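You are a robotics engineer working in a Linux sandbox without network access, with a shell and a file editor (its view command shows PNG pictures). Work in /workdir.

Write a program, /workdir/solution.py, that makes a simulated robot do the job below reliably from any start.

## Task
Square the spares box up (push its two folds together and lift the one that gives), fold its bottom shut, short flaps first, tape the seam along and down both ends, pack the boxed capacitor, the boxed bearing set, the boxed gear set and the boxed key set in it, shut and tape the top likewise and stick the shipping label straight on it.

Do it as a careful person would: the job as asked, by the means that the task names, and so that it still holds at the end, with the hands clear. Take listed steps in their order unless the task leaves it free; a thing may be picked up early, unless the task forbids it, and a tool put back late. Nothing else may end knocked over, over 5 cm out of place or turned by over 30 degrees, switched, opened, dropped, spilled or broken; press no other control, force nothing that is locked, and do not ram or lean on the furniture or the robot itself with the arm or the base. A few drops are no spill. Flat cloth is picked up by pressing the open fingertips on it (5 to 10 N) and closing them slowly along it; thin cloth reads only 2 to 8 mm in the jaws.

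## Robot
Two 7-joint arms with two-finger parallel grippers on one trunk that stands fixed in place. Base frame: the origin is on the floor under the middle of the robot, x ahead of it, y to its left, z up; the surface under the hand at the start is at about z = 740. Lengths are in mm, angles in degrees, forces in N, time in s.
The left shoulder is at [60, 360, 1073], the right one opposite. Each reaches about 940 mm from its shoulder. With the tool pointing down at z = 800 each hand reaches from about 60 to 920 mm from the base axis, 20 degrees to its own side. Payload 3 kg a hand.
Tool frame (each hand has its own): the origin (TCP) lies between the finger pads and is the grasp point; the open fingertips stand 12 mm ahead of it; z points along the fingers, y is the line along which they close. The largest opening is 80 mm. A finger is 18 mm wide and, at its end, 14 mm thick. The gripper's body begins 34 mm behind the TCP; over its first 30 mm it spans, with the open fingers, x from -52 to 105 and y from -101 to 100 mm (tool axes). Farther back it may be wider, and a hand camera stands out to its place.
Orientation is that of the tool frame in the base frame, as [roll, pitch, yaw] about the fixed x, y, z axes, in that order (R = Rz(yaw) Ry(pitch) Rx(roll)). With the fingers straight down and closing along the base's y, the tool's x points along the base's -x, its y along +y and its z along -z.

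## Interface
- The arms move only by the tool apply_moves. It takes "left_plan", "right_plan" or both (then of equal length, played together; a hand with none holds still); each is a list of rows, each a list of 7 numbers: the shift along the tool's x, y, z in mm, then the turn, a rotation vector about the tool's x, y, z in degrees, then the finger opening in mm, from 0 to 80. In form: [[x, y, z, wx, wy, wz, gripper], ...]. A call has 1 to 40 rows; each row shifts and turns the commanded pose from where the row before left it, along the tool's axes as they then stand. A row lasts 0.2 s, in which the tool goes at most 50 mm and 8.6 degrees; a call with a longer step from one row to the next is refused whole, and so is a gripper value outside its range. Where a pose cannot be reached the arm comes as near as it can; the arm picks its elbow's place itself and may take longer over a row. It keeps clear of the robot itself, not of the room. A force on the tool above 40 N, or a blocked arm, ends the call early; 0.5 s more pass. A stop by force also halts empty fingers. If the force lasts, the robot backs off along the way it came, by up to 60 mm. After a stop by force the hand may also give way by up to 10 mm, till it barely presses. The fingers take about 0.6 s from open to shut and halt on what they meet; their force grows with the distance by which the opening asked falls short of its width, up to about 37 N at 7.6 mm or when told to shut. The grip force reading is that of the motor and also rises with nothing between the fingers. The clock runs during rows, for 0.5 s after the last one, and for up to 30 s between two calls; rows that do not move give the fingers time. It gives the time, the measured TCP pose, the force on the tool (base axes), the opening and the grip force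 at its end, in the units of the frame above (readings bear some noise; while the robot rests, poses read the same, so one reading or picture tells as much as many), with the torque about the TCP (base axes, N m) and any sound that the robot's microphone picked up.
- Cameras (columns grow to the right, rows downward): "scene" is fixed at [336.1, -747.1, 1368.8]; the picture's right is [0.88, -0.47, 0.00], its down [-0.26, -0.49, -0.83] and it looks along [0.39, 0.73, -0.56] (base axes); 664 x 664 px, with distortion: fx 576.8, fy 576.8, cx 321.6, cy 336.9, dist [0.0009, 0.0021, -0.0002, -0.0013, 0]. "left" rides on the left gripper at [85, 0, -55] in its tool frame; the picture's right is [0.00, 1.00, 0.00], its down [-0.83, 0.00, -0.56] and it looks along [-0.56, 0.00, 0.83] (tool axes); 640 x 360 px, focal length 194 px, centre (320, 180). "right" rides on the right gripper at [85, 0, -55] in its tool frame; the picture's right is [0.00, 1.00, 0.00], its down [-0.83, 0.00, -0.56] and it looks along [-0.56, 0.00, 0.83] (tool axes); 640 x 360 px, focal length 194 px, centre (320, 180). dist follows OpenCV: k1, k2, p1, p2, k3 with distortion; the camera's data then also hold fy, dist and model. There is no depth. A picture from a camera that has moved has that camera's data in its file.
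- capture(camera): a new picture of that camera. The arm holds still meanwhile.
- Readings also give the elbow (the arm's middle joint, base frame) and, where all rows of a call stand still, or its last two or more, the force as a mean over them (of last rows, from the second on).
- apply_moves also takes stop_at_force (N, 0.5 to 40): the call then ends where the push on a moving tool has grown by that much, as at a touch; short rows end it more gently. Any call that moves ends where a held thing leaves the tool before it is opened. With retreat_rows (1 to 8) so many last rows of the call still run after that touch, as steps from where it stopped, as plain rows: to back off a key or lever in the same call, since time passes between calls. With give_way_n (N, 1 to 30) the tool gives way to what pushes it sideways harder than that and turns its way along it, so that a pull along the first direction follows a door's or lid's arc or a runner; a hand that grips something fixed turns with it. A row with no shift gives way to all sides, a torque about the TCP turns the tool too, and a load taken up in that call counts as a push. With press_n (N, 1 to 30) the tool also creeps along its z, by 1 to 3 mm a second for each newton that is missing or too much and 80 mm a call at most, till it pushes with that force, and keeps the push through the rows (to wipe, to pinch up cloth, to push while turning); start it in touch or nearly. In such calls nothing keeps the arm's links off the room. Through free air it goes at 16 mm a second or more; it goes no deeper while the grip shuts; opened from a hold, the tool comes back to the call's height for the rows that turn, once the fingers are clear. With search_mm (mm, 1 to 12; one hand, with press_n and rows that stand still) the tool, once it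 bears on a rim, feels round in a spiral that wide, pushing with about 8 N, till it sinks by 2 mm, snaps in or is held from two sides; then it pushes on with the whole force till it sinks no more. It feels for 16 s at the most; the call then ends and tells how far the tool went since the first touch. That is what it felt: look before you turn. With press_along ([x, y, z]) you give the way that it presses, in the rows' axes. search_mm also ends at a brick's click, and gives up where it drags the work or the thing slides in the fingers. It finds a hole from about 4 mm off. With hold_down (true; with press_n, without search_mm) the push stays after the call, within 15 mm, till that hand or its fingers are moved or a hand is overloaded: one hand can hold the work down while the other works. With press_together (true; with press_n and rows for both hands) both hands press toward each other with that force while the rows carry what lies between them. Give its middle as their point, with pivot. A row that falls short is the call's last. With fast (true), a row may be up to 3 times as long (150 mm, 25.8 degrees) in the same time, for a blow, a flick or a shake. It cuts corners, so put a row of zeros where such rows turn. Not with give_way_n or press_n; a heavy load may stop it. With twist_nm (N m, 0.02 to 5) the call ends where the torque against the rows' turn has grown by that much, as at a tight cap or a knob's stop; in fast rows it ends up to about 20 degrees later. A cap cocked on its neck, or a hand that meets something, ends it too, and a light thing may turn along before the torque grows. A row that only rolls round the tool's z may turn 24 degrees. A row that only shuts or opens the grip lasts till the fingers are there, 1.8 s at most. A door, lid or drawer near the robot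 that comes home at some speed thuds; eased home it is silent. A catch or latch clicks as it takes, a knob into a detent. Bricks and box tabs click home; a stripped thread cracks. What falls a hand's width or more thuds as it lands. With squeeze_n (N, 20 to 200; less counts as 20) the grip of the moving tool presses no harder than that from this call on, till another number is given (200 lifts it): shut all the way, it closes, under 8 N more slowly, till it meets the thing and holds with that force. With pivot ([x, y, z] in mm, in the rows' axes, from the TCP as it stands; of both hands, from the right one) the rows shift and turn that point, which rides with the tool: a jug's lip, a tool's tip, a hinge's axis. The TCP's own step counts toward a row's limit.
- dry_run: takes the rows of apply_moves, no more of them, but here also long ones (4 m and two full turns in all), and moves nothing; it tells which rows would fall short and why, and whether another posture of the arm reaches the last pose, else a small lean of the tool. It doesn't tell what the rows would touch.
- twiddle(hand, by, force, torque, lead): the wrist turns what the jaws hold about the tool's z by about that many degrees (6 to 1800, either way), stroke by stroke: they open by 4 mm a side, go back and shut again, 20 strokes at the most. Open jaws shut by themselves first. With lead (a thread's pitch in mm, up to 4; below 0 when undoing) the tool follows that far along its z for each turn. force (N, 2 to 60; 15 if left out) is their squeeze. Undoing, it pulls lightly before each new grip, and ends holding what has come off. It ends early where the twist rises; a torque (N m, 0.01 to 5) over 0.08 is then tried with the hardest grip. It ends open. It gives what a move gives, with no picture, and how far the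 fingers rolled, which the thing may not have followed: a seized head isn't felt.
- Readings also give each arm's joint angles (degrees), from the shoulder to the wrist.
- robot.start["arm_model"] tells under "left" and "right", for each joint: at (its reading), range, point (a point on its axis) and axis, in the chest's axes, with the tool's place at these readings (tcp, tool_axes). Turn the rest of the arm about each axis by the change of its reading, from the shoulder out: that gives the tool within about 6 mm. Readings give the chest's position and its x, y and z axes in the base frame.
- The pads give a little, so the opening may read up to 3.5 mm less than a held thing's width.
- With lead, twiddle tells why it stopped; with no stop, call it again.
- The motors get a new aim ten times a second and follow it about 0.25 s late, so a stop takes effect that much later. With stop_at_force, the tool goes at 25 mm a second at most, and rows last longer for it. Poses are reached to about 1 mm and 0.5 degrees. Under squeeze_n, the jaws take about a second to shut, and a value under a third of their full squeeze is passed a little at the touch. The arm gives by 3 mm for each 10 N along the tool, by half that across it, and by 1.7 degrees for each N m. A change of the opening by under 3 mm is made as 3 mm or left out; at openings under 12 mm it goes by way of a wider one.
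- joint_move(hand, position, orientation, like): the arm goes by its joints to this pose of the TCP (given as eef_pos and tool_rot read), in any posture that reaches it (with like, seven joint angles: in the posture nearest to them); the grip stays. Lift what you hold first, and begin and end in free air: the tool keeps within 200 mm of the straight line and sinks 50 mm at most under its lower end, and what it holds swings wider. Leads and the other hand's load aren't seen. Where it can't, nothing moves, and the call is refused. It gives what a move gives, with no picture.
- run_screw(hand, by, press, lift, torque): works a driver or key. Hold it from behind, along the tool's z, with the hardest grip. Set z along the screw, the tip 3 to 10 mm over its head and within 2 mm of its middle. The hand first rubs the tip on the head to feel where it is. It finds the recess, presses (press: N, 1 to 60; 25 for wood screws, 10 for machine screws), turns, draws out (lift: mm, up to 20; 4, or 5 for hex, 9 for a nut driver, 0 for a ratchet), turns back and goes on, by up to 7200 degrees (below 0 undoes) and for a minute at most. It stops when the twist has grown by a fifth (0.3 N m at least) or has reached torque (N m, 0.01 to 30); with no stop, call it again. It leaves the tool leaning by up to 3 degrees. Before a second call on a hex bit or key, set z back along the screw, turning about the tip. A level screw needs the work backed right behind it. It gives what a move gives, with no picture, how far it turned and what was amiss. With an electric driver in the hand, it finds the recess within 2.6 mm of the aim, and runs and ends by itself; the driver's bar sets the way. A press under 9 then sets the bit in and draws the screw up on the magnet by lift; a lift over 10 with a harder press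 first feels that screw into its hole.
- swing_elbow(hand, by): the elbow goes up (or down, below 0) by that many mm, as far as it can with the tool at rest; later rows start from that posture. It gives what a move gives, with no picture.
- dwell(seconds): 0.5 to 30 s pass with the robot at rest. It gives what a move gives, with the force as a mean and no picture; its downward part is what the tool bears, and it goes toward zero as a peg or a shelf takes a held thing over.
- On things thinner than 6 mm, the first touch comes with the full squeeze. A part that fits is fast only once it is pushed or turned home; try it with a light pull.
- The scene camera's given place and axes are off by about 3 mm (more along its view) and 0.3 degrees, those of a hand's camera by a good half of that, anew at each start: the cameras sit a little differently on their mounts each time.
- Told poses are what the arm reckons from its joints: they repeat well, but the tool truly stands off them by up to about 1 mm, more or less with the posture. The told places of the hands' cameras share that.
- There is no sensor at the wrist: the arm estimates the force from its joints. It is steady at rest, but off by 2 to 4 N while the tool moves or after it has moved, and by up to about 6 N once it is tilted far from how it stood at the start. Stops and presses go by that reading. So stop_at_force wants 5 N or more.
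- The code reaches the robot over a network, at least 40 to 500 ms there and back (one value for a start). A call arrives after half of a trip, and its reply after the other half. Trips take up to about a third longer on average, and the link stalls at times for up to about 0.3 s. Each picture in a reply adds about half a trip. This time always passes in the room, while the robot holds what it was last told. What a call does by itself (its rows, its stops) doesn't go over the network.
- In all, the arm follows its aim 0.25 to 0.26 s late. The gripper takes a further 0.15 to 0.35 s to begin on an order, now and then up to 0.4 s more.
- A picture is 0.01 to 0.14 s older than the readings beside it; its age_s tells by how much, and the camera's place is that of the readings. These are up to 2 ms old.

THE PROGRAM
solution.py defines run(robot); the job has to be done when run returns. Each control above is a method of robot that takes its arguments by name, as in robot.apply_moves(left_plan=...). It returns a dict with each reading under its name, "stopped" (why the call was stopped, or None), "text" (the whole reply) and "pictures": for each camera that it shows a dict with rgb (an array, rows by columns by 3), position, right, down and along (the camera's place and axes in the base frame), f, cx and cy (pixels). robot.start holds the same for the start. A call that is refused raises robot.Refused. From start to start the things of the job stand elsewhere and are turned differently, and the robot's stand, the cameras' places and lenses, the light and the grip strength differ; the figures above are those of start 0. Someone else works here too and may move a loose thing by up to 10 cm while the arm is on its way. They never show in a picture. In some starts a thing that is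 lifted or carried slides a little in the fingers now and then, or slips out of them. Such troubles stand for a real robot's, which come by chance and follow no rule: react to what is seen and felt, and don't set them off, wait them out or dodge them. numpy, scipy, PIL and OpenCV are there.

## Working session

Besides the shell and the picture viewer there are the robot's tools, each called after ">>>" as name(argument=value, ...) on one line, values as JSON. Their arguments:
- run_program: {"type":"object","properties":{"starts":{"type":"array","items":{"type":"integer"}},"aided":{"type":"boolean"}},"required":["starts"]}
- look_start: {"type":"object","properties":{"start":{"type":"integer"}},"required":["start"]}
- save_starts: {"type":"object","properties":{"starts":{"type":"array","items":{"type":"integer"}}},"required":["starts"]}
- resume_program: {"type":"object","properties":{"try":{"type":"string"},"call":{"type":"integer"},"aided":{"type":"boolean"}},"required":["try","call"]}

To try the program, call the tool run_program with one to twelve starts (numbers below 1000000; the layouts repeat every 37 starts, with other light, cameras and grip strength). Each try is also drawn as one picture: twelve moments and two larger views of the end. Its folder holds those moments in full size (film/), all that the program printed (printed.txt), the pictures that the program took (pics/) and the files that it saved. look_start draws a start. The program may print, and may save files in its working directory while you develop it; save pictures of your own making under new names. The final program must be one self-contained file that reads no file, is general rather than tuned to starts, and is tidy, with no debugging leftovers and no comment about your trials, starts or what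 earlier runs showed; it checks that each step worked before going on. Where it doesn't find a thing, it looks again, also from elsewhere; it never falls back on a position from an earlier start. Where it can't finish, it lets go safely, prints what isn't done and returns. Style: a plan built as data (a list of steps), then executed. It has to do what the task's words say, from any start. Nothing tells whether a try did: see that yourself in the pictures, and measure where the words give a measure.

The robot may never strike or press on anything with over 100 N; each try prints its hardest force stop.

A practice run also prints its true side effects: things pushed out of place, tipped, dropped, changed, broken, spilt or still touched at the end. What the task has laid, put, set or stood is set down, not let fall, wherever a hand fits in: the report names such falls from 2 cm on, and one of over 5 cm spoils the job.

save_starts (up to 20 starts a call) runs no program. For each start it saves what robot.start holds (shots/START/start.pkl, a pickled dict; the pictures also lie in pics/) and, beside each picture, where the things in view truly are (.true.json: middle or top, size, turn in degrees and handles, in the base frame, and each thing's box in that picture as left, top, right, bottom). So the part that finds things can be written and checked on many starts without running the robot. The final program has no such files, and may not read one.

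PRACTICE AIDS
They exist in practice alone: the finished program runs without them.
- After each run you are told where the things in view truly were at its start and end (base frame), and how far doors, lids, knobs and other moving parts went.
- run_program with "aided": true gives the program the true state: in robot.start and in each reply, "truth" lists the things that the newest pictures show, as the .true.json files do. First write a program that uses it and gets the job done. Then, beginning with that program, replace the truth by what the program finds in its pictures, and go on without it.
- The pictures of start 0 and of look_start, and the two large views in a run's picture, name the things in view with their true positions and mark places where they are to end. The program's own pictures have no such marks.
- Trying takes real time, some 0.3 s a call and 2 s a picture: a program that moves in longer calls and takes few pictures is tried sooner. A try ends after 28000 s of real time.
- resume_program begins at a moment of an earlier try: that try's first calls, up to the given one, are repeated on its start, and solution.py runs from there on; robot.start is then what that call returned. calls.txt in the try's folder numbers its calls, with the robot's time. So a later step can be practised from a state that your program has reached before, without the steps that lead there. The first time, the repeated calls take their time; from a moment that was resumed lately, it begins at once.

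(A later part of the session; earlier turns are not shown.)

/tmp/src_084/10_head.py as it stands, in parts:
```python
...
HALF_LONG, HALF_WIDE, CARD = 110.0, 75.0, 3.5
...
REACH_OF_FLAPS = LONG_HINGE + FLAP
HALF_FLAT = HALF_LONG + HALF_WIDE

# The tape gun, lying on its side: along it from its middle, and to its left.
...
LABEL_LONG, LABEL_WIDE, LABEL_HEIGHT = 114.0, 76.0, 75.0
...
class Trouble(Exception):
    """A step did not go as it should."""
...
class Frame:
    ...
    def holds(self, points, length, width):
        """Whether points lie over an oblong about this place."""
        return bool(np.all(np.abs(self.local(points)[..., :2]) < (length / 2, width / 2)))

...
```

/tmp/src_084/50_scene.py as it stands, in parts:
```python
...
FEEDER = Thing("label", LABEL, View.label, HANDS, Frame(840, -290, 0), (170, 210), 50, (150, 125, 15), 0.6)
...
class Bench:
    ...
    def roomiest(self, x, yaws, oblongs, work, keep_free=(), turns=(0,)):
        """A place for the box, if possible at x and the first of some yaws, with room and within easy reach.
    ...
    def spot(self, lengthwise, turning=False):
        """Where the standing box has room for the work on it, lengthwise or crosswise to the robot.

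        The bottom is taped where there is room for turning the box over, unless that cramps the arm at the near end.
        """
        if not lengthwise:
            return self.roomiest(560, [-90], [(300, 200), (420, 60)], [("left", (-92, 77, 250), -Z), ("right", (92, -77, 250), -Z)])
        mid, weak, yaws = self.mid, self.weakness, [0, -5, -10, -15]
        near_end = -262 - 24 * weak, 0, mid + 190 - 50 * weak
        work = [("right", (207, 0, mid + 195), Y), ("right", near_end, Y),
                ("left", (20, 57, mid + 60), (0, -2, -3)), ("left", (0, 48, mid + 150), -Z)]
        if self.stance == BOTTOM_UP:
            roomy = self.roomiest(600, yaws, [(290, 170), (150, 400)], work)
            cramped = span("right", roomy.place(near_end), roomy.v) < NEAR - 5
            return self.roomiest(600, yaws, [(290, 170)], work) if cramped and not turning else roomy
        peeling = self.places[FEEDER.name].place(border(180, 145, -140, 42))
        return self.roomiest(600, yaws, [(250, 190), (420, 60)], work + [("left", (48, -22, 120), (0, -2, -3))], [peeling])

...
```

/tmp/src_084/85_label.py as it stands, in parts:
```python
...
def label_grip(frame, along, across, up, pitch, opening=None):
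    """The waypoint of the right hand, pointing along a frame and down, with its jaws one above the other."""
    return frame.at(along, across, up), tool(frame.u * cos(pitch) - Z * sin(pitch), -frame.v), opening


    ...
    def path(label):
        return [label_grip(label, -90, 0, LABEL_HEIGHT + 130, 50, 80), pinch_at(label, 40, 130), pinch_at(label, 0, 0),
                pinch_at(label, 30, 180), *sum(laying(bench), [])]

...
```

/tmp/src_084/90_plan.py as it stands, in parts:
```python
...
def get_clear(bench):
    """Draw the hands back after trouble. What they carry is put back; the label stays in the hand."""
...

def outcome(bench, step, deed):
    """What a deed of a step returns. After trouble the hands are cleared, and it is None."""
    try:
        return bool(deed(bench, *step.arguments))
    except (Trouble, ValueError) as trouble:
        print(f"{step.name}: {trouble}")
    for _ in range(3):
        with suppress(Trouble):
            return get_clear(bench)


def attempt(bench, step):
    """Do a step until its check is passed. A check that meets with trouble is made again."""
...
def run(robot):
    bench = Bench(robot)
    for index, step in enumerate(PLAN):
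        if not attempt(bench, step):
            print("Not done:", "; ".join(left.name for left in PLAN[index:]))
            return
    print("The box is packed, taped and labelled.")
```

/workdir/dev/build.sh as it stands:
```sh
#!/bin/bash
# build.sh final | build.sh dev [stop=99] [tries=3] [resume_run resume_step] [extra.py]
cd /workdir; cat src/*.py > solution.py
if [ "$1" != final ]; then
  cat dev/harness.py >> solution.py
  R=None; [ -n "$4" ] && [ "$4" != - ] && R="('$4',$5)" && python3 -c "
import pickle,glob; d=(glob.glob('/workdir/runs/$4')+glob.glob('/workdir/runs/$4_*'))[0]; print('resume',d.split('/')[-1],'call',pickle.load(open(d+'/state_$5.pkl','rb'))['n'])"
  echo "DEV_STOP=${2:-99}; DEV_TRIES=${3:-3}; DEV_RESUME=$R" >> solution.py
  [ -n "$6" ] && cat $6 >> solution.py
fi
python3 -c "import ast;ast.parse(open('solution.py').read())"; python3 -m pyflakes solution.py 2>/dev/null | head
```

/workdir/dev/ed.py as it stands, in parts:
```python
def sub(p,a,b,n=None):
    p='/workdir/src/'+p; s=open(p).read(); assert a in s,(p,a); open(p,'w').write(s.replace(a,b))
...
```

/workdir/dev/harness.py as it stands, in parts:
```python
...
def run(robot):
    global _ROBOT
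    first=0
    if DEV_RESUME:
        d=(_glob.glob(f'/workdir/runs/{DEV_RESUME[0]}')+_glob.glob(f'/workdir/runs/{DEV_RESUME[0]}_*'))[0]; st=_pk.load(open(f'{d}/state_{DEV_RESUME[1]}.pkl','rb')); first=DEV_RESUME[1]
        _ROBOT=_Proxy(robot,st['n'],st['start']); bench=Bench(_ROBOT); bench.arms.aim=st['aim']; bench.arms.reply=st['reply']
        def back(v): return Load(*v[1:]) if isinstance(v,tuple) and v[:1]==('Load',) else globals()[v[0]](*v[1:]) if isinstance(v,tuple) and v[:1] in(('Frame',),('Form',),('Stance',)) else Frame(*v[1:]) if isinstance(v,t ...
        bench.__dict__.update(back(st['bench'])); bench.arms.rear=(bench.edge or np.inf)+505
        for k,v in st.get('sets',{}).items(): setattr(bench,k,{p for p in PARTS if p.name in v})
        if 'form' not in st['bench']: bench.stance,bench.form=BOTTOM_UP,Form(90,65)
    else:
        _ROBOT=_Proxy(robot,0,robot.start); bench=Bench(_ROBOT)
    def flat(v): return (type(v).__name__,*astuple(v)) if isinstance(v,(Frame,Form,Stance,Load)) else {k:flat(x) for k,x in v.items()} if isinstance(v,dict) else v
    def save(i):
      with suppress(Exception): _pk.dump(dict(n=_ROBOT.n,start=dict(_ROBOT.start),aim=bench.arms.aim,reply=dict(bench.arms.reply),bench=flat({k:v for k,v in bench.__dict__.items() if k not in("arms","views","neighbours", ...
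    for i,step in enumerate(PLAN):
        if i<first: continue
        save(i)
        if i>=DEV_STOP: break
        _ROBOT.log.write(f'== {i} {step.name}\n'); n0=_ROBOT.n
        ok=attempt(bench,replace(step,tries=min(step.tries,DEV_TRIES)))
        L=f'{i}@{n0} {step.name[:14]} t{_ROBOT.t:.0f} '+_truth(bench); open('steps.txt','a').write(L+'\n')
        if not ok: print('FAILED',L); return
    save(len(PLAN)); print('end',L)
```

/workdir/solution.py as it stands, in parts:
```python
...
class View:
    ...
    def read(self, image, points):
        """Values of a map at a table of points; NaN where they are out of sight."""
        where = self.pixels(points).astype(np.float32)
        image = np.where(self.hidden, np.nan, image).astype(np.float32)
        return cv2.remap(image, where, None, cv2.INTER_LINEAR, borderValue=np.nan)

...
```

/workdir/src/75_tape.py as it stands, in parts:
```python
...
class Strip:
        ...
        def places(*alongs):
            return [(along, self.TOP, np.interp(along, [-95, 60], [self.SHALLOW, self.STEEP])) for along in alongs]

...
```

```bash
cd /workdir; dev/build.sh final; wc solution.py; awk 'length>130{print FILENAME": "FNR": "length}' solution.py; grep -n "#" solution.py | grep -v "^[0-9]*:# ---" | cut -c1-170; grep -n -i "print\|open(\|trial\|start [0-9]\|layout\|debug\|TODO" solution.py | cut -c1-140; python3 - <<'E'
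import ast,re,collections
s=open('/workdir/solution.py').read(); t=ast.parse(s)
names=set()
for n in ast.walk(t):
    if isinstance(n,(ast.FunctionDef,ast.ClassDef)): names.add(n.name)
    if isinstance(n,ast.Name) and isinstance(n.ctx,ast.Store): names.add(n.id)
    if isinstance(n,ast.Attribute) and isinstance(n.ctx,ast.Store): names.add(n.attr)
    if isinstance(n,ast.arg): names.add(n.arg)
print([n for n in names if len(re.findall(r'\b'+n+r'\b',s))<2])
E
```

```text
 2078 11983 97829 solution.py
solution.py: 1102: 132
21:TIP = 12.0                      # the fingertips stand this far ahead of the TCP
22:CLEAR = 320.0                   # at this height above the table a hand passes over everything
23:NEAR, FAR = 230.0, 690.0        # a wrist works with ease between these distances from its shoulder
27:SHELF = np.array([(505, -900, 335), (800, -250, 520)])      # room kept for the low shelf, from the table's front edge
29:# The hand as balls: their middles in the tool frame, and their radii.
33:CAMERA_ELEVATION = 33.0         # seen from the TCP, the hand's camera stands this far above the tool's x
35:# The box: half sizes to the inner faces, and heights above the middle of its walls.
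38:LID = 52.5                      # outer face of shut flaps
42:# The tape gun, lying on its side: along it from its middle, and to its left.
48:LABEL_ACROSS = -32.0            # the label goes on the front flap, as the leaflet shows
52:# Colours as log(red / green) and log(blue / green), with the grey of the hand at zero.
207:# A shape is a list of convex polygons in a Frame's axes, with heights above the table.
553:# A waypoint is (TCP position, tool axes, finger opening or None to keep it).
386:        """The hue of a boxed part, where it stands out by a margin, with the white print on it filled in."""
403:        Away from card and wood, print that looks like these counts too, and the glare on the dark table is taken off.
834:    footprint: tuple
977:                    or self.places[GUN.name].holds(blob, *GUN.footprint)):
1069:        things = np.vstack([self.places[thing.name].place(border(*thing.footprint)) for thing in (TRAY, GUN, FEEDER)])
1218:def is_open(bench):
1778:def is_wide_open(bench):
1815:            is_wide_open(bench)
2056:        print(f"{step.name}: {trouble}")
2076:            print("Not done:", "; ".join(left.name for left in PLAN[index:]))
2078:    print("The box is packed, taped and labelled.")
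['HALF_FLAT', 'run']
```

```bash
cd /workdir; python3 - <<'E'
import sys; sys.path.insert(0,'dev')
from ed import sub
sub('10_head.py','HALF_FLAT = HALF_LONG + HALF_WIDE\n','')
sub('50_scene.py','''            return self.roomiest(560, [-90], [(300, 200), (420, 60)], [("left", (-92, 77, 250), -Z), ("right", (92, -77, 250), -Z)])
''','''            work = [("left", (-92, 77, 250), -Z), ("right", (92, -77, 250), -Z)]
            return self.roomiest(560, [-90], [(300, 200), (420, 60)], work)
''')
sub('90_plan.py','''def outcome(bench, step, deed):''','''def let_go(bench):
    """Give up with the hands empty and clear. A label that is still held goes back onto its feeder."""
    if bench.holds("right") and not bench.loads["right"].home:
        home = label_grip(bench.places[FEEDER.name], 15 - LABEL_LONG / 2, 0, LABEL_HEIGHT + 30, 46)
        bench.loads["right"] = replace(bench.loads["right"], home=home)
    with suppress(Trouble):
        get_clear(bench)


def outcome(bench, step, deed):''')
sub('90_plan.py','''        if not attempt(bench, step):
''','''        if not attempt(bench, step):
            let_go(bench)
''')
s=open('dev/harness.py').read().replace("if not ok: print('FAILED',L); return","if not ok: let_go(bench); print('FAILED',L); return"); open('dev/harness.py','w').write(s)
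E
cat > /tmp/x_fail.py <<'E'

def lay_label(bench): raise Trouble('forced')
E
dev/build.sh dev 99 1 084_start111 24 /tmp/x_fail.py
```

```text
resume 084_start111 call 432
```

>>> resume_program(try="084_start111", call=432)

```text
start 111: the program ran to its end; ended at 1035 s after 10 calls; force stops 0; side effects: none; picture: runs/086_start111/film.png
truly, at the start (base frame, mm): spares box middle [595.0, -113.0, 742.0], turned 119.0 degrees; boxed capacitor middle [606.0, 237.0, 767.0], turned -20.0 degrees; spares box inside top [634.0, -92.0, 818.0], turned 119.0 degrees; boxed bearing set middle [702.0, 201.0, 766.0], turned -15.0 degrees; boxed gear set middle [640.0, 336.0, 769.0], turned -25.0 degrees; boxed key set middle [739.0, 310.0, 765.0], turned -9.0 degrees; shipping label middle [811.0, -333.0, 815.0], turned -80.0 degrees; picking board middle [671.0, 274.0, 746.0], turned -18.0 degrees; spares box left top flap middle [537.0, -185.0, 748.0], turned to 0.0 degrees (shut 90.0, open 0.0); spares box left wall middle [612.0, -144.0, 748.0], turned to 2.0 degrees (shut 90.0, open 0.0); spares box front top flap middle [517.0, -156.0, 742.0], turned to 0.0 degrees (shut 90.0, open 0.0); spares box left bottom flap middle [686.0, -103.0, 748.0], turned to 0.0 degrees (shut 90.0, open 0.0); spares box right bottom flap middle [581.0, 90.0, 744.0], turned to -0.0 degrees (shut 90.0, open 0.0); spares box back bottom flap middle [601.0, 61.0, 751.0], turned to 0.0 degrees (shut 90.0, open 0.0); spares box front bottom flap middle [673.0, -71.0, 742.0], turned to 0.0 degrees (shut 90.0, open 0.0); label feeder middle [837.0, -329.0, 777.0], turned -80.0 degrees
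truly, at the end (base frame, mm): spares box middle [594.0, -80.0, 792.0], turned -180.0 degrees; shipping label middle [809.0, -333.0, 815.0], turned -80.0 degrees; label feeder middle [837.0, -329.0, 777.0], turned -80.0 degrees; red tape gun middle [609.0, -581.0, 769.0], turned 18.0 degrees; spares box front top flap middle [594.0, -42.0, 843.0], turned to 90.2 degrees (shut 90.0, open 0.0); spares box left top flap middle [666.0, -3.0, 839.0], turned to 90.0 degrees (shut 90.0, open 0.0); packing leaflet middle [1045.0, -195.0, 873.0], turned -90.0 degrees; spares box left wall middle [704.0, -2.0, 792.0], turned to 89.2 degrees (shut 90.0, open 0.0); spares box right top flap middle [519.0, -3.0, 839.0], turned to 90.0 degrees (shut 90.0, open 0.0); spares box back top flap middle [591.0, 36.0, 843.0], turned to 90.3 degrees (shut 90.0, open 0.0); picking board middle [671.0, 274.0, 746.0], turned -18.0 degrees; spares box back wall middle [591.0, 74.0, 792.0], turned to 90.8 degrees (shut 90.0, open 0.0); spares box right wall middle [481.0, -4.0, 792.0], turned to 89.2 degrees (shut 90.0, open 0.0)
truly, parts that move: spares box left top flap turns from 90 (shut) to 0 (open) degrees: 0 at the start, 0 to 114.8 on the way, 90 at the end; spares box left wall turns from 90 (shut) to 0 (open) degrees: 2 at the start, 2 to 134.3 on the way, 89.2 at the end; spares box front top flap turns from 90 (shut) to 0 (open) degrees: 0 at the start, -60.9 to 90.3 on the way, 90.2 at the end; spares box left bottom flap turns from 90 (shut) to 0 (open) degrees: 0 at the start, -2.4 to 114.7 on the way, 89.7 at the end; spares box right bottom flap turns from 90 (shut) to 0 (open) degrees: -0 at the start, -1.9 to 114.6 on the way, 89.7 at the end; spares box back bottom flap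 turns from 90 (shut) to 0 (open) degrees: 0 at the start, -10.2 to 90.3 on the way, 90 at the end; spares box front bottom flap turns from 90 (shut) to 0 (open) degrees: 0 at the start, -0.5 to 90.3 on the way, 90 at the end; spares box back wall turns from 90 (shut) to 0 (open) degrees: 178 at the start, 45.7 to 178 on the way, 90.8 at the end
stick the label on: forced
FAILED 24@432 stick the labe t1023
```

```bash
cd /workdir; dev/build.sh final; rm -rf /tmp/src_087; cp -r src /tmp/src_087; md5sum solution.py; tail -22 solution.py
```

```text
bb005854c415abaaf859a8f1dacf47f1  solution.py
        with suppress(Trouble):
            return get_clear(bench)


def attempt(bench, step):
    """Do a step until its check is passed. A check that meets with trouble is made again."""
    for _ in range(step.tries):
        outcome(bench, step, step.action)
        verdicts = (outcome(bench, step, step.check) for _ in range(3))
        if next((verdict for verdict in verdicts if verdict is not None), False):
            return True
    return False


def run(robot):
    bench = Bench(robot)
    for index, step in enumerate(PLAN):
        if not attempt(bench, step):
            let_go(bench)
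            print("Not done:", "; ".join(left.name for left in PLAN[index:]))
            return
    print("The box is packed, taped and labelled.")
```

>>> run_program(starts=[149,151,152,154,155,156,158,159,160,163,164,167])

```text
start 149: the program ran to its end; ended at 1071 s after 467 calls; force stops 0; side effects: none; picture: runs/087_start149/film.png
truly, at the start (base frame, mm): boxed capacitor middle [818.0, 405.0, 767.0], turned -174.0 degrees; spares box inside top [630.0, 30.0, 818.0], turned -90.0 degrees; boxed bearing set middle [716.0, 395.0, 766.0], turned -169.0 degrees; boxed gear set middle [832.0, 301.0, 769.0], turned -179.0 degrees; boxed key set middle [732.0, 281.0, 765.0], turned -162.0 degrees; shipping label middle [899.0, -195.0, 815.0], turned -90.0 degrees; spares box back bottom flap middle [586.0, -120.0, 751.0], turned to 0.0 degrees (shut 90.0, open 0.0); spares box front bottom flap middle [586.0, 30.0, 742.0], turned to 0.0 degrees (shut 90.0, open 0.0); spares box right bottom flap middle [590.0, -155.0, 744.0], turned to -0.0 degrees (shut 90.0, open 0.0); spares box left bottom flap middle [590.0, 65.0, 748.0], turned to 0.0 degrees (shut 90.0, open 0.0); spares box back wall middle [675.0, -120.0, 751.0], turned to 178.0 degrees (shut 90.0, open 0.0); spares box right wall middle [675.0, -155.0, 744.0], turned to 2.0 degrees (shut 90.0, open 0.0); spares box left wall middle [675.0, 65.0, 748.0], turned to 2.0 degrees (shut 90.0, open 0.0); picking board middle [777.0, 343.0, 746.0], turned -171.0 degrees
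truly, at the end (base frame, mm): spares box middle [607.0, -15.0, 792.0], turned 172.0 degrees; shipping label middle [613.0, 31.0, 845.0], turned -99.0 degrees; spares box front top flap middle [613.0, 23.0, 843.0], turned to 90.3 degrees (shut 90.0, open 0.0); spares box back top flap middle [617.0, 101.0, 843.0], turned to 90.2 degrees (shut 90.0, open 0.0); spares box right top flap middle [542.0, 74.0, 839.0], turned to 90.0 degrees (shut 90.0, open 0.0); spares box left top flap middle [688.0, 50.0, 839.0], turned to 90.0 degrees (shut 90.0, open 0.0); spares box back wall middle [623.0, 138.0, 792.0], turned to 92.5 degrees (shut 90.0, open 0.0); spares box right wall middle [504.0, 78.0, 792.0], turned to 87.5 degrees (shut 90.0, open 0.0); spares box left wall middle [726.0, 46.0, 792.0], turned to 87.5 degrees (shut 90.0, open 0.0); picking board middle [777.0, 343.0, 746.0], turned -171.0 degrees
truly, parts that move: spares box back bottom flap turns from 90 (shut) to 0 (open) degrees: 0 at the start, -9.6 to 90.3 on the way, 90 at the end; spares box front bottom flap turns from 90 (shut) to 0 (open) degrees: 0 at the start, -0.4 to 90.3 on the way, 90 at the end; spares box right bottom flap turns from 90 (shut) to 0 (open) degrees: -0 at the start, -1.6 to 114.6 on the way, 89.7 at the end; spares box left bottom flap turns from 90 (shut) to 0 (open) degrees: 0 at the start, -3.8 to 115.5 on the way, 89.7 at the end; spares box back wall turns from 90 (shut) to 0 (open) degrees: 178 at the start, 46.9 to 178 on the way, 92.5 at the end; spares box right wall turns from 90 (shut) to 0 (open) degrees: 2 at the start, 2 to 133.1 on the way, 87.5 at the end; spares box left wall turns from 90 (shut) to 0 (open) degrees: 2 at the start, 2 to 133.1 on the way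, 87.5 at the end; spares box left top flap turns from 90 (shut) to 0 (open) degrees: 0 at the start, 0 to 114.4 on the way, 90 at the end
pack the bearing set: the hand met the bearing set instead of taking it
The box is packed, taped and labelled.

start 151: the program ran to its end; ended at 1017 s after 454 calls; force stops 0; side effects: none; picture: runs/087_start151/film.png
truly, at the start (base frame, mm): spares box middle [630.0, -22.0, 742.0], turned -76.0 degrees; boxed capacitor middle [620.0, 260.0, 767.0], turned -27.0 degrees; spares box inside top [586.0, -33.0, 818.0], turned -76.0 degrees; boxed bearing set middle [711.0, 214.0, 766.0], turned -22.0 degrees; boxed gear set middle [665.0, 355.0, 769.0], turned -32.0 degrees; boxed key set middle [760.0, 318.0, 765.0], turned -15.0 degrees; shipping label middle [811.0, -331.0, 815.0], turned -53.0 degrees; spares box back bottom flap middle [580.0, -189.0, 751.0], turned to 0.0 degrees (shut 90.0, open 0.0); spares box back wall middle [666.0, -168.0, 751.0], turned to 178.0 degrees (shut 90.0, open 0.0); spares box right bottom flap middle [593.0, -222.0, 744.0], turned to -0.0 degrees (shut 90.0, open 0.0); spares box right wall middle [675.0, -202.0, 744.0], turned to 2.0 degrees (shut 90.0, open 0.0); spares box front bottom flap middle [544.0, -44.0, 742.0], turned to 0.0 degrees (shut 90.0, open 0.0); spares box left bottom flap middle [539.0, -9.0, 748.0], turned to 0.0 degrees (shut 90.0, open 0.0); spares box back top flap middle [752.0, -146.0, 751.0], turned to 0.0 degrees (shut 90.0, open 0.0); spares box left wall middle [621.0, 12.0, 748.0], turned to 2.0 degrees (shut 90.0, open 0.0); spares box right top flap middle [757.0, -181.0, 744.0], turned to -0.0 degrees (shut 90.0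, open 0.0)
truly, at the end (base frame, mm): spares box middle [592.0, -85.0, 792.0], turned -178.0 degrees; shipping label middle [590.0, -37.0, 845.0], turned -87.0 degrees; spares box front top flap middle [591.0, -46.0, 843.0], turned to 90.0 degrees (shut 90.0, open 0.0); spares box back top flap middle [587.0, 31.0, 843.0], turned to 90.0 degrees (shut 90.0, open 0.0); spares box right top flap middle [515.0, -11.0, 839.0], turned to 89.7 degrees (shut 90.0, open 0.0); spares box left top flap middle [662.0, -5.0, 839.0], turned to 89.7 degrees (shut 90.0, open 0.0); spares box back wall middle [585.0, 69.0, 792.0], turned to 90.2 degrees (shut 90.0, open 0.0); spares box right wall middle [477.0, -13.0, 792.0], turned to 89.8 degrees (shut 90.0, open 0.0); spares box left wall middle [700.0, -3.0, 792.0], turned to 89.8 degrees (shut 90.0, open 0.0); picking board middle [688.0, 290.0, 746.0], turned -24.0 degrees
truly, parts that move: spares box back bottom flap turns from 90 (shut) to 0 (open) degrees: 0 at the start, -9.4 to 90.3 on the way, 90 at the end; spares box back wall turns from 90 (shut) to 0 (open) degrees: 178 at the start, 45 to 178 on the way, 90.2 at the end; spares box right bottom flap turns from 90 (shut) to 0 (open) degrees: -0 at the start, -1.4 to 114.3 on the way, 89.7 at the end; spares box right wall turns from 90 (shut) to 0 (open) degrees: 2 at the start, 2 to 135 on the way, 89.8 at the end; spares box front bottom flap turns from 90 (shut) to 0 (open) degrees: 0 at the start, -0.5 to 90.3 on the way, 90 at the end; spares box left bottom flap turns from 90 (shut) to 0 (open) degrees: 0 at the start, -1.6 to 114.8 on the way, 89.7 at the end; spares box back top flap turns from 90 (shut) to 0 (open) degrees: 0 at the start, -61 to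 90.1 on the way, 90 at the end; spares box left wall turns from 90 (shut) to 0 (open) degrees: 2 at the start, 2 to 135 on the way, 89.8 at the end
The box is packed, taped and labelled.

start 152: the program ran to its end; ended at 1204 s after 563 calls; force stops 0; side effects: none; picture: runs/087_start152/film.png
truly, at the start (base frame, mm): spares box middle [537.0, 22.0, 742.0], turned -87.0 degrees; boxed capacitor middle [654.0, 286.0, 767.0], turned 37.0 degrees; spares box inside top [492.0, 19.0, 818.0], turned -87.0 degrees; boxed bearing set middle [736.0, 347.0, 766.0], turned 42.0 degrees; boxed gear set middle [589.0, 368.0, 769.0], turned 32.0 degrees; boxed key set middle [665.0, 437.0, 765.0], turned 48.0 degrees; shipping label middle [817.0, -300.0, 815.0], turned -72.0 degrees; spares box back top flap middle [633.0, -123.0, 751.0], turned to 0.0 degrees (shut 90.0, open 0.0); spares box right top flap middle [631.0, -159.0, 744.0], turned to -0.0 degrees (shut 90.0, open 0.0); spares box back wall middle [545.0, -128.0, 751.0], turned to 178.0 degrees (shut 90.0, open 0.0); spares box right wall middle [547.0, -163.0, 744.0], turned to 2.0 degrees (shut 90.0, open 0.0); label feeder middle [842.0, -292.0, 777.0], turned -72.0 degrees; picking board middle [658.0, 360.0, 746.0], turned 40.0 degrees; spares box front top flap middle [626.0, 26.0, 742.0], turned to 0.0 degrees (shut 90.0, open 0.0); spares box back bottom flap middle [456.0, -133.0, 751.0], turned to 0.0 degrees (shut 90.0, open 0.0); spares box right bottom flap middle [462.0, -168.0, 744.0], turned to -0.0 degrees (shut 90.0, open 0.0)
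truly, at the end (base frame, mm): spares box middle [590.0, -25.0, 792.0], turned 180.0 degrees; shipping label middle [817.0, -300.0, 815.0], turned -72.0 degrees; spares box right top flap middle [516.0, 53.0, 839.0], turned to 90.0 degrees (shut 90.0, open 0.0); spares box back top flap middle [588.0, 91.0, 843.0], turned to 90.3 degrees (shut 90.0, open 0.0); spares box front top flap middle [591.0, 13.0, 843.0], turned to 90.2 degrees (shut 90.0, open 0.0); spares box back wall middle [588.0, 129.0, 792.0], turned to 91.1 degrees (shut 90.0, open 0.0); spares box right wall middle [478.0, 53.0, 792.0], turned to 88.9 degrees (shut 90.0, open 0.0); spares box left top flap middle [663.0, 51.0, 839.0], turned to 90.0 degrees (shut 90.0, open 0.0); spares box left wall middle [701.0, 51.0, 792.0], turned to 88.9 degrees (shut 90.0, open 0.0)
truly, parts that move: spares box back top flap turns from 90 (shut) to 0 (open) degrees: 0 at the start, -60.9 to 90.3 on the way, 90.3 at the end; spares box right top flap turns from 90 (shut) to 0 (open) degrees: -0 at the start, -1.4 to 114.3 on the way, 90 at the end; spares box back wall turns from 90 (shut) to 0 (open) degrees: 178 at the start, 45.9 to 178 on the way, 91.1 at the end; spares box right wall turns from 90 (shut) to 0 (open) degrees: 2 at the start, 2 to 134.1 on the way, 88.9 at the end; spares box front top flap turns from 90 (shut) to 0 (open) degrees: 0 at the start, -61.1 to 90.3 on the way, 90.2 at the end; spares box back bottom flap turns from 90 (shut) to 0 (open) degrees: 0 at the start, -8.3 to 90.3 on the way, 90 at the end; spares box right bottom flap turns from 90 (shut) to 0 (open) degrees: -0 at the start, -1.9 to 115 on the way, 89.7 at the end; spares box left bottom flap turns from 90 (shut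) to 0 (open) degrees: 0 at the start, -1.2 to 114.9 on the way, 89.7 at the end
tape the top: the right hand stopped (stopped in row 5 (right hand): the held thing left the tool; the commanded pose is now the measured one)
peel the label off: the label is not to be seen
peel the label off: the label is not to be seen
peel the label off: the label is not to be seen
Not done: peel the label off; stick the label on

start 154: the program ran to its end; ended at 1406 s after 634 calls; force stops 0; side effects: none; picture: runs/087_start154/film.png
truly, at the start (base frame, mm): spares box middle [674.0, -85.0, 742.0], turned -104.0 degrees; boxed capacitor middle [772.0, 351.0, 767.0], turned 178.0 degrees; spares box inside top [631.0, -74.0, 818.0], turned -104.0 degrees; boxed bearing set middle [670.0, 354.0, 766.0], turned -176.0 degrees; boxed gear set middle [771.0, 246.0, 769.0], turned 173.0 degrees; boxed key set middle [670.0, 239.0, 765.0], turned -170.0 degrees; shipping label middle [902.0, -286.0, 815.0], turned -81.0 degrees; picking board middle [723.0, 295.0, 746.0], turned -179.0 degrees; spares box back bottom flap middle [551.0, -208.0, 751.0], turned to 0.0 degrees (shut 90.0, open 0.0); spares box right bottom flap middle [546.0, -243.0, 744.0], turned to -0.0 degrees (shut 90.0, open 0.0); spares box front bottom flap middle [588.0, -63.0, 742.0], turned to 0.0 degrees (shut 90.0, open 0.0); spares box back wall middle [637.0, -230.0, 751.0], turned to 178.0 degrees (shut 90.0, open 0.0); spares box left bottom flap middle [601.0, -30.0, 748.0], turned to 0.0 degrees (shut 90.0, open 0.0); spares box right wall middle [628.0, -265.0, 744.0], turned to 2.0 degrees (shut 90.0, open 0.0); spares box left wall middle [683.0, -51.0, 748.0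], turned to 2.0 degrees (shut 90.0, open 0.0); spares box back top flap middle [723.0, -253.0, 751.0], turned to 0.0 degrees (shut 90.0, open 0.0)
truly, at the end (base frame, mm): spares box middle [620.0, -112.0, 792.0], turned -180.0 degrees; shipping label middle [617.0, -68.0, 845.0], turned -90.0 degrees; spares box front top flap middle [620.0, -74.0, 843.0], turned to 90.1 degrees (shut 90.0, open 0.0); spares box back top flap middle [619.0, 3.0, 843.0], turned to 90.0 degrees (shut 90.0, open 0.0); spares box right top flap middle [546.0, -36.0, 839.0], turned to 89.7 degrees (shut 90.0, open 0.0); spares box left top flap middle [693.0, -36.0, 839.0], turned to 89.7 degrees (shut 90.0, open 0.0); spares box back wall middle [619.0, 41.0, 792.0], turned to 90.4 degrees (shut 90.0, open 0.0); spares box right wall middle [508.0, -36.0, 792.0], turned to 89.6 degrees (shut 90.0, open 0.0); spares box left wall middle [731.0, -35.0, 792.0], turned to 89.6 degrees (shut 90.0, open 0.0); picking board middle [723.0, 295.0, 746.0], turned -179.0 degrees
truly, parts that move: spares box back bottom flap turns from 90 (shut) to 0 (open) degrees: 0 at the start, -7.9 to 90.3 on the way, 90 at the end; spares box right bottom flap turns from 90 (shut) to 0 (open) degrees: -0 at the start, -0.2 to 115.5 on the way, 89.7 at the end; spares box front bottom flap turns from 90 (shut) to 0 (open) degrees: 0 at the start, -0.4 to 90.3 on the way, 90 at the end; spares box back wall turns from 90 (shut) to 0 (open) degrees: 178 at the start, 46.3 to 178 on the way, 90.4 at the end; spares box left bottom flap turns from 90 (shut) to 0 (open) degrees: 0 at the start, -3.9 to 114.4 on the way, 89.7 at the end; spares box right wall turns from 90 (shut) to 0 (open) degrees: 2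 at the start, 2 to 133.7 on the way, 89.6 at the end; spares box left wall turns from 90 (shut) to 0 (open) degrees: 2 at the start, 2 to 133.7 on the way, 89.6 at the end; spares box back top flap turns from 90 (shut) to 0 (open) degrees: 0 at the start, -60.6 to 90.1 on the way, 90 at the end
tape the bottom: the right hand stopped (stopped in row 10 (right hand): the held thing left the tool; the commanded pose is now the measured one)
tape the bottom: the right hand stopped (stopped in row 6 (right hand): the held thing left the tool; the commanded pose is now the measured one)
pack the key set: the left arm stopped (stopped (left hand): the held thing left the tool; the commanded pose is now the measured one)
pack the key set: the left hand stopped (stopped in row 4 (left hand): the held thing left the tool; the commanded pose is now the measured one)
The box is packed, taped and labelled.

start 155: the program ran to its end; ended at 1034 s after 447 calls; force stops 0; side effects: none; picture: runs/087_start155/film.png
truly, at the start (base frame, mm): spares box middle [684.0, 42.0, 742.0], turned -93.0 degrees; boxed capacitor middle [787.0, 278.0, 767.0], turned 44.0 degrees; spares box inside top [639.0, 44.0, 818.0], turned -93.0 degrees; boxed bearing set middle [861.0, 349.0, 766.0], turned 49.0 degrees; boxed gear set middle [712.0, 351.0, 769.0], turned 39.0 degrees; boxed key set middle [778.0, 429.0, 765.0], turned 56.0 degrees; shipping label middle [912.0, -171.0, 815.0], turned -116.0 degrees; spares box back bottom flap middle [586.0, -103.0, 751.0], turned to 0.0 degrees (shut 90.0, open 0.0); spares box right bottom flap middle [588.0, -138.0, 744.0], turned to -0.0 degrees (shut 90.0, open 0.0); spares box front bottom flap middle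 [595.0, 47.0, 742.0], turned to 0.0 degrees (shut 90.0, open 0.0); spares box left bottom flap middle [601.0, 82.0, 748.0], turned to 0.0 degrees (shut 90.0, open 0.0); spares box back wall middle [675.0, -108.0, 751.0], turned to 178.0 degrees (shut 90.0, open 0.0); spares box right wall middle [673.0, -143.0, 744.0], turned to 2.0 degrees (shut 90.0, open 0.0); spares box left wall middle [686.0, 77.0, 748.0], turned to 2.0 degrees (shut 90.0, open 0.0); spares box back top flap middle [763.0, -113.0, 751.0], turned to 0.0 degrees (shut 90.0, open 0.0); spares box right top flap middle [757.0, -148.0, 744.0], turned to -0.0 degrees (shut 90.0, open 0.0)
truly, at the end (base frame, mm): spares box middle [601.0, 30.0, 792.0], turned 174.0 degrees; shipping label middle [602.0, 77.0, 845.0], turned -96.0 degrees; spares box front top flap middle [605.0, 68.0, 843.0], turned to 90.3 degrees (shut 90.0, open 0.0); spares box back top flap middle [610.0, 145.0, 843.0], turned to 90.2 degrees (shut 90.0, open 0.0); spares box right top flap middle [534.0, 114.0, 839.0], turned to 90.0 degrees (shut 90.0, open 0.0); spares box left top flap middle [681.0, 99.0, 839.0], turned to 90.0 degrees (shut 90.0, open 0.0); spares box back wall middle [614.0, 183.0, 792.0], turned to 91.0 degrees (shut 90.0, open 0.0); spares box right wall middle [496.0, 118.0, 792.0], turned to 89.0 degrees (shut 90.0, open 0.0); spares box left wall middle [719.0, 96.0, 792.0], turned to 89.0 degrees (shut 90.0, open 0.0); picking board middle [781.0, 352.0, 746.0], turned 47.0 degrees
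truly, parts that move: spares box back bottom flap turns from 90 (shut) to 0 (open) degrees: 0 at the start, -8.6 to 90.2 on the way, 90 at the end; spares box right bottom flap turns from 90 (shut) to 0 (open) degrees: -0 at the start, -1.7 to 114.8 on the way, 89.7 at the end; spares box front bottom flap turns from 90 (shut) to 0 (open) degrees: 0 at the start, -0.8 to 90.3 on the way, 90 at the end; spares box left bottom flap turns from 90 (shut) to 0 (open) degrees: 0 at the start, -1.5 to 114.7 on the way, 89.7 at the end; spares box back wall turns from 90 (shut) to 0 (open) degrees: 178 at the start, 45 to 178 on the way, 91 at the end; spares box right wall turns from 90 (shut) to 0 (open) degrees: 2 at the start, 2 to 135 on the way, 89 at the end; spares box left wall turns from 90 (shut) to 0 (open) degrees: 2 at the start, 2 to 135 on the way, 89 at the end; spares box back top flap turns from 90 (shut) to 0 (open) degrees: 0 at the start, -61 to 90.3 on the way, 90.2 at the end
The box is packed, taped and labelled.

start 156: the program ran to its end; ended at 1115 s after 505 calls; force stops 0; side effects: none; picture: runs/087_start156/film.png
truly, at the start (base frame, mm): boxed capacitor middle [698.0, 417.0, 767.0], turned -157.0 degrees; spares box inside top [538.0, -23.0, 818.0], turned 9.0 degrees; boxed bearing set middle [604.0, 377.0, 766.0], turned -152.0 degrees; boxed gear set middle [742.0, 322.0, 769.0], turned -162.0 degrees; boxed key set middle [652.0, 273.0, 765.0], turned -145.0 degrees; shipping label middle [790.0, -232.0, 815.0], turned -105.0 degrees; spares box left bottom flap middle [509.0, -69.0, 748.0], turned to 0.0 degrees (shut 90.0, open 0.0); spares box front bottom flap middle [545.0, -67.0, 742.0],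 turned to 0.0 degrees (shut 90.0, open 0.0); spares box left wall middle [497.0, 15.0, 748.0], turned to 2.0 degrees (shut 90.0, open 0.0); picking board middle [677.0, 346.0, 746.0], turned -154.0 degrees; spares box left top flap middle [484.0, 99.0, 748.0], turned to 0.0 degrees (shut 90.0, open 0.0); spares box front top flap middle [518.0, 109.0, 742.0], turned to 0.0 degrees (shut 90.0, open 0.0); spares box back bottom flap middle [693.0, -45.0, 751.0], turned to 0.0 degrees (shut 90.0, open 0.0); spares box back wall middle [680.0, 43.0, 751.0], turned to 178.0 degrees (shut 90.0, open 0.0); spares box back top flap middle [666.0, 131.0, 751.0], turned to 0.0 degrees (shut 90.0, open 0.0)
truly, at the end (base frame, mm): spares box middle [585.0, -14.0, 792.0], turned 177.0 degrees; shipping label middle [586.0, 31.0, 845.0], turned -93.0 degrees; spares box front top flap middle [587.0, 24.0, 843.0], turned to 90.3 degrees (shut 90.0, open 0.0); spares box back top flap middle [591.0, 101.0, 843.0], turned to 90.3 degrees (shut 90.0, open 0.0); spares box right top flap middle [515.0, 67.0, 839.0], turned to 90.0 degrees (shut 90.0, open 0.0); spares box left top flap middle [662.0, 58.0, 839.0], turned to 90.0 degrees (shut 90.0, open 0.0); spares box back wall middle [593.0, 139.0, 792.0], turned to 90.4 degrees (shut 90.0, open 0.0); spares box right wall middle [477.0, 69.0, 792.0], turned to 89.6 degrees (shut 90.0, open 0.0); spares box left wall middle [701.0, 57.0, 792.0], turned to 89.6 degrees (shut 90.0, open 0.0); picking board middle [677.0, 346.0, 746.0], turned -154.0 degrees
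truly, parts that move: spares box left bottom flap turns from 90 (shut) to 0 (open) degrees: 0 at the start, -3 to 114.7 on the way, 89.7 at the end; spares box front bottom flap turns from 90 (shut) to 0 (open) degrees: 0 at the start, -0.3 to 90.3 on the way, 90 at the end; spares box left wall turns from 90 (shut) to 0 (open) degrees: 2 at the start, 2 to 133.5 on the way, 89.6 at the end; spares box left top flap turns from 90 (shut) to 0 (open) degrees: 0 at the start, 0 to 114.7 on the way, 90 at the end; spares box front top flap turns from 90 (shut) to 0 (open) degrees: 0 at the start, -61.2 to 90.3 on the way, 90.3 at the end; spares box back bottom flap turns from 90 (shut) to 0 (open) degrees: 0 at the start, -9.5 to 90.3 on the way, 90 at the end; spares box back wall turns from 90 (shut) to 0 (open) degrees: 178 at the start, 46.5 to 178 on the way, 90.4 at the end; spares box back top flap turns from 90 (shut) to 0 (open) degrees: 0 at the start, -61.3 to 90.3 on the way, 90.3 at the end
pack the key set: the left arm stopped (stopped (left hand): the held thing left the tool; the commanded pose is now the measured one)
pack the key set: the left hand stopped (stopped in row 26 (left hand): the held thing left the tool; the commanded pose is now the measured one)
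The box is packed, taped and labelled.

start 158: the program ran to its end; ended at 1107 s after 451 calls; force stops 0; side effects: none; picture: runs/087_start158/film.png
truly, at the start (base frame, mm): spares box middle [638.0, -17.0, 742.0], turned -97.0 degrees; boxed capacitor middle [794.0, 269.0, 767.0], turned 67.0 degrees; spares box inside top [593.0, -11.0, 818.0], turned -97.0 degrees; boxed bearing set middle [833.0, 363.0, 766.0], turned 73.0 degrees; boxed gear set middle [696.0, 307.0, 769.0], turned 62.0 degrees; boxed key set middle [726.0, 405.0, 765.0], turned 79.0 degrees; shipping label middle [932.0, -270.0, 815.0], turned -76.0 degrees; spares box back wall middle [619.0, -166.0, 751.0], turned to 178.0 degrees (shut 90.0, open 0.0); spares box back bottom flap middle [531.0, -154.0, 751.0], turned to 0.0 degrees (shut 90.0, open 0.0); spares box right wall middle [614.0, -201.0, 744.0], turned to 2.0 degrees (shut 90.0, open 0.0); spares box right bottom flap middle [530.0, -190.0, 744.0], turned to -0.0 degrees (shut 90.0, open 0.0); picking board middle [759.0, 335.0, 746.0], turned 70.0 degrees; spares box back top flap middle [707.0, -177.0, 751.0], turned to 0.0 degrees (shut 90.0, open 0.0); spares box right top flap middle [698.0, -211.0, 744.0], turned to -0.0 degrees (shut 90.0, open 0.0); spares box front bottom flap middle [549.0, -6.0, 742.0], turned to 0.0 degrees (shut 90.0, open 0.0); red tape gun middle [678.0, -429.0, 769.0], turned 21.0 degrees
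truly, at the end (base frame, mm): spares box middle [615.0, -88.0, 792.0], turned -177.0 degrees; shipping label middle [610.0, -41.0, 845.0], turned -87.0 degrees; spares box front top flap middle [613.0, -50.0, 843.0], turned to 90.3 degrees (shut 90.0, open 0.0); spares box back top flap middle [608.0, 27.0, 843.0], turned to 90.2 degrees (shut 90.0, open 0.0); spares box right top flap middle [537.0, -15.0, 839.0], turned to 90.0 degrees (shut 90.0, open 0.0); spares box left top flap middle [684.0, -7.0, 839.0], turned to 90.0 degrees (shut 90.0, open 0.0); spares box back wall middle [606.0, 65.0, 792.0], turned to 90.3 degrees (shut 90.0, open 0.0); spares box right wall middle [499.0, -17.0, 792.0], turned to 89.7 degrees (shut 90.0, open 0.0); spares box left wall middle [722.0, -5.0, 792.0], turned to 89.7 degrees (shut 90.0, open 0.0)
truly, parts that move: spares box back wall turns from 90 (shut) to 0 (open) degrees: 178 at the start, 46.3 to 178 on the way, 90.3 at the end; spares box back bottom flap turns from 90 (shut) to 0 (open) degrees: 0 at the start, -9.6 to 90.3 on the way, 90 at the end; spares box right wall turns from 90 (shut) to 0 (open) degrees: 2 at the start, 2 to 133.7 on the way, 89.7 at the end; spares box right bottom flap turns from 90 (shut) to 0 (open) degrees: -0 at the start, -1 to 114.6 on the way, 89.7 at the end; spares box back top flap turns from 90 (shut) to 0 (open) degrees: 0 at the start, -60.5 to 90.3 on the way, 90.2 at the end; spares box right top flap turns from 90 (shut) to 0 (open) degrees: -0 at the start, -1.6 to 114.9 on the way, 90 at the end; spares box front bottom flap turns from 90 (shut) to 0 (open) degrees: 0 at the start, -0.4 to 90.3 on the way, 90 at the end; spares box left bottom flap turns from 90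 (shut) to 0 (open) degrees: 0 at the start, -2.9 to 114.8 on the way, 89.7 at the end
The box is packed, taped and labelled.

start 159: the program ran to its end; ended at 969 s after 437 calls; force stops 0; side effects: none; picture: runs/087_start159/film.png
truly, at the start (base frame, mm): spares box middle [686.0, -76.0, 742.0], turned -101.0 degrees; boxed capacitor middle [808.0, 199.0, 767.0], turned 79.0 degrees; spares box inside top [642.0, -67.0, 818.0], turned -101.0 degrees; boxed bearing set middle [828.0, 299.0, 766.0], turned 84.0 degrees; boxed gear set middle [705.0, 216.0, 769.0], turned 74.0 degrees; boxed key set middle [714.0, 317.0, 765.0], turned 91.0 degrees; shipping label middle [901.0, -320.0, 815.0], turned -79.0 degrees; spares box back bottom flap middle [570.0, -205.0, 751.0], turned to 0.0 degrees (shut 90.0, open 0.0); spares box right bottom flap middle [566.0, -240.0, 744.0], turned to -0.0 degrees (shut 90.0, open 0.0); spares box back wall middle [657.0, -222.0, 751.0], turned to 178.0 degrees (shut 90.0, open 0.0); spares box right wall middle [650.0, -257.0, 744.0], turned to 2.0 degrees (shut 90.0, open 0.0); picking board middle [761.0, 256.0, 746.0], turned 82.0 degrees; spares box left bottom flap middle [610.0, -24.0, 748.0], turned to 0.0 degrees (shut 90.0, open 0.0); red tape gun middle [667.0, -408.0, 769.0], turned -4.0 degrees; spares box front bottom flap middle [599.0, -58.0, 742.0], turned to 0.0 degrees (shut 90.0, open 0.0); spares box back top flap middle [744.0, -240.0, 751.0], turned to 0.0 degrees (shut 90.0, open 0.0)
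truly, at the end (base frame, mm): spares box middle [606.0, -90.0, 792.0], turned 176.0 degrees; shipping label middle [607.0, -43.0, 845.0], turned -95.0 degrees; spares box front top flap middle [609.0, -52.0, 843.0], turned to 90.3 degrees (shut 90.0, open 0.0); spares box back top flap middle [611.0, 25.0, 843.0], turned to 90.2 degrees (shut 90.0, open 0.0); spares box right top flap middle [537.0, -7.0, 839.0], turned to 90.0 degrees (shut 90.0, open 0.0); spares box left top flap middle [683.0, -20.0, 839.0], turned to 90.0 degrees (shut 90.0, open 0.0); spares box back wall middle [614.0, 63.0, 792.0], turned to 91.8 degrees (shut 90.0, open 0.0); spares box right wall middle [499.0, -5.0, 792.0], turned to 88.2 degrees (shut 90.0, open 0.0); spares box left wall middle [722.0, -22.0, 792.0], turned to 88.2 degrees (shut 90.0, open 0.0); spares box front bottom flap middle [609.0, -52.0, 742.0], turned to 90.0 degrees (shut 90.0, open 0.0); picking board middle [761.0, 256.0, 746.0], turned 82.0 degrees
truly, parts that move: spares box back bottom flap turns from 90 (shut) to 0 (open) degrees: 0 at the start, -9.4 to 90.2 on the way, 90 at the end; spares box right bottom flap turns from 90 (shut) to 0 (open) degrees: -0 at the start, -2.3 to 114.6 on the way, 89.7 at the end; spares box back wall turns from 90 (shut) to 0 (open) degrees: 178 at the start, 47.3 to 178 on the way, 91.8 at the end; spares box right wall turns from 90 (shut) to 0 (open) degrees: 2 at the start, 2 to 132.7 on the way, 88.2 at the end; spares box left bottom flap turns from 90 (shut) to 0 (open) degrees: 0 at the start, -2.3 to 114.8 on the way, 89.7 at the end; spares box front bottom flap turns from 90 (shut) to 0 (open) degrees: 0 at the start, -0.3 to 90.3 on the way, 90 at the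 end; spares box back top flap turns from 90 (shut) to 0 (open) degrees: 0 at the start, -61.3 to 90.3 on the way, 90.2 at the end; spares box left wall turns from 90 (shut) to 0 (open) degrees: 2 at the start, 2 to 132.7 on the way, 88.2 at the end
The box is packed, taped and labelled.

start 160: the program ran to its end; ended at 986 s after 452 calls; force stops 0; side effects: none; picture: runs/087_start160/film.png
truly, at the start (base frame, mm): spares box middle [672.0, -16.0, 742.0], turned -91.0 degrees; boxed capacitor middle [815.0, 426.0, 767.0], turned -133.0 degrees; spares box inside top [628.0, -16.0, 818.0], turned -91.0 degrees; boxed bearing set middle [746.0, 351.0, 766.0], turned -127.0 degrees; boxed gear set middle [894.0, 357.0, 769.0], turned -138.0 degrees; boxed key set middle [833.0, 276.0, 765.0], turned -121.0 degrees; shipping label middle [928.0, -318.0, 815.0], turned -77.0 degrees; spares box back wall middle [671.0, -166.0, 751.0], turned to 178.0 degrees (shut 90.0, open 0.0); spares box right wall middle [670.0, -202.0, 744.0], turned to 2.0 degrees (shut 90.0, open 0.0); spares box back bottom flap middle [582.0, -165.0, 751.0], turned to 0.0 degrees (shut 90.0, open 0.0); spares box right bottom flap middle [586.0, -201.0, 744.0], turned to -0.0 degrees (shut 90.0, open 0.0); spares box back top flap middle [760.0, -167.0, 751.0], turned to 0.0 degrees (shut 90.0, open 0.0); spares box right top flap middle [755.0, -202.0, 744.0], turned to -0.0 degrees (shut 90.0, open 0.0); spares box front bottom flap middle [584.0, -15.0, 742.0], turned to 0.0 degrees (shut 90.0, open 0.0); spares box left wall middle [673.0, 19.0, 748.0], turned to 2.0 degrees (shut 90.0, open 0.0); spares box front top flap middle [761.0, -17.0,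 742.0], turned to 0.0 degrees (shut 90.0, open 0.0)
truly, at the end (base frame, mm): spares box middle [610.0, -102.0, 792.0], turned 178.0 degrees; shipping label middle [613.0, -58.0, 845.0], turned -92.0 degrees; spares box back top flap middle [613.0, 13.0, 843.0], turned to 90.2 degrees (shut 90.0, open 0.0); spares box front top flap middle [611.0, -64.0, 843.0], turned to 90.3 degrees (shut 90.0, open 0.0); spares box right top flap middle [539.0, -22.0, 839.0], turned to 90.0 degrees (shut 90.0, open 0.0); spares box left top flap middle [686.0, -29.0, 839.0], turned to 90.0 degrees (shut 90.0, open 0.0); spares box back wall middle [615.0, 51.0, 792.0], turned to 90.5 degrees (shut 90.0, open 0.0); spares box right wall middle [500.0, -21.0, 792.0], turned to 89.5 degrees (shut 90.0, open 0.0); spares box left wall middle [724.0, -30.0, 792.0], turned to 89.5 degrees (shut 90.0, open 0.0)
truly, parts that move: spares box back wall turns from 90 (shut) to 0 (open) degrees: 178 at the start, 45.9 to 178 on the way, 90.5 at the end; spares box right wall turns from 90 (shut) to 0 (open) degrees: 2 at the start, 2 to 134.1 on the way, 89.5 at the end; spares box back bottom flap turns from 90 (shut) to 0 (open) degrees: 0 at the start, -9.6 to 90.3 on the way, 90 at the end; spares box right bottom flap turns from 90 (shut) to 0 (open) degrees: -0 at the start, -1.8 to 114.6 on the way, 89.7 at the end; spares box back top flap turns from 90 (shut) to 0 (open) degrees: 0 at the start, -60.9 to 90.3 on the way, 90.2 at the end; spares box right top flap turns from 90 (shut) to 0 (open) degrees: -0 at the start, -0.8 to 115 on the way, 90 at the end; spares box front bottom flap turns from 90 (shut) to 0 (open) degrees: 0 at the start, -0.7 to 90.3 on the way, 90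 at the end; spares box left wall turns from 90 (shut) to 0 (open) degrees: 2 at the start, 2 to 134.1 on the way, 89.5 at the end
The box is packed, taped and labelled.

start 163: the program ran to its end; ended at 1161 s after 504 calls; force stops 0; side effects: none; picture: runs/087_start163/film.png
truly, at the start (base frame, mm): spares box middle [548.0, 139.0, 742.0], turned -20.0 degrees; boxed capacitor middle [734.0, 396.0, 767.0], turned 110.0 degrees; spares box inside top [533.0, 97.0, 818.0], turned -20.0 degrees; boxed bearing set middle [700.0, 492.0, 766.0], turned 115.0 degrees; boxed gear set middle [637.0, 357.0, 769.0], turned 105.0 degrees; boxed key set middle [593.0, 450.0, 765.0], turned 121.0 degrees; shipping label middle [788.0, -138.0, 815.0], turned -104.0 degrees; spares box left bottom flap middle [486.0, 72.0, 748.0], turned to 0.0 degrees (shut 90.0, open 0.0); spares box front bottom flap middle [517.0, 56.0, 742.0], turned to 0.0 degrees (shut 90.0, open 0.0); spares box back bottom flap middle [658.0, 4.0, 751.0], turned to 0.0 degrees (shut 90.0, open 0.0); spares box left wall middle [515.0, 151.0, 748.0], turned to 2.0 degrees (shut 90.0, open 0.0); picking board middle [664.0, 421.0, 746.0], turned 112.0 degrees; spares box left top flap middle [545.0, 231.0, 748.0], turned to 0.0 degrees (shut 90.0, open 0.0); spares box back wall middle [689.0, 87.0, 751.0], turned to 178.0 degrees (shut 90.0, open 0.0); spares box front top flap middle [579.0, 223.0, 742.0], turned to 0.0 degrees (shut 90.0, open 0.0); label feeder middle [813.0, -144.0, 777.0], turned -104.0 degrees
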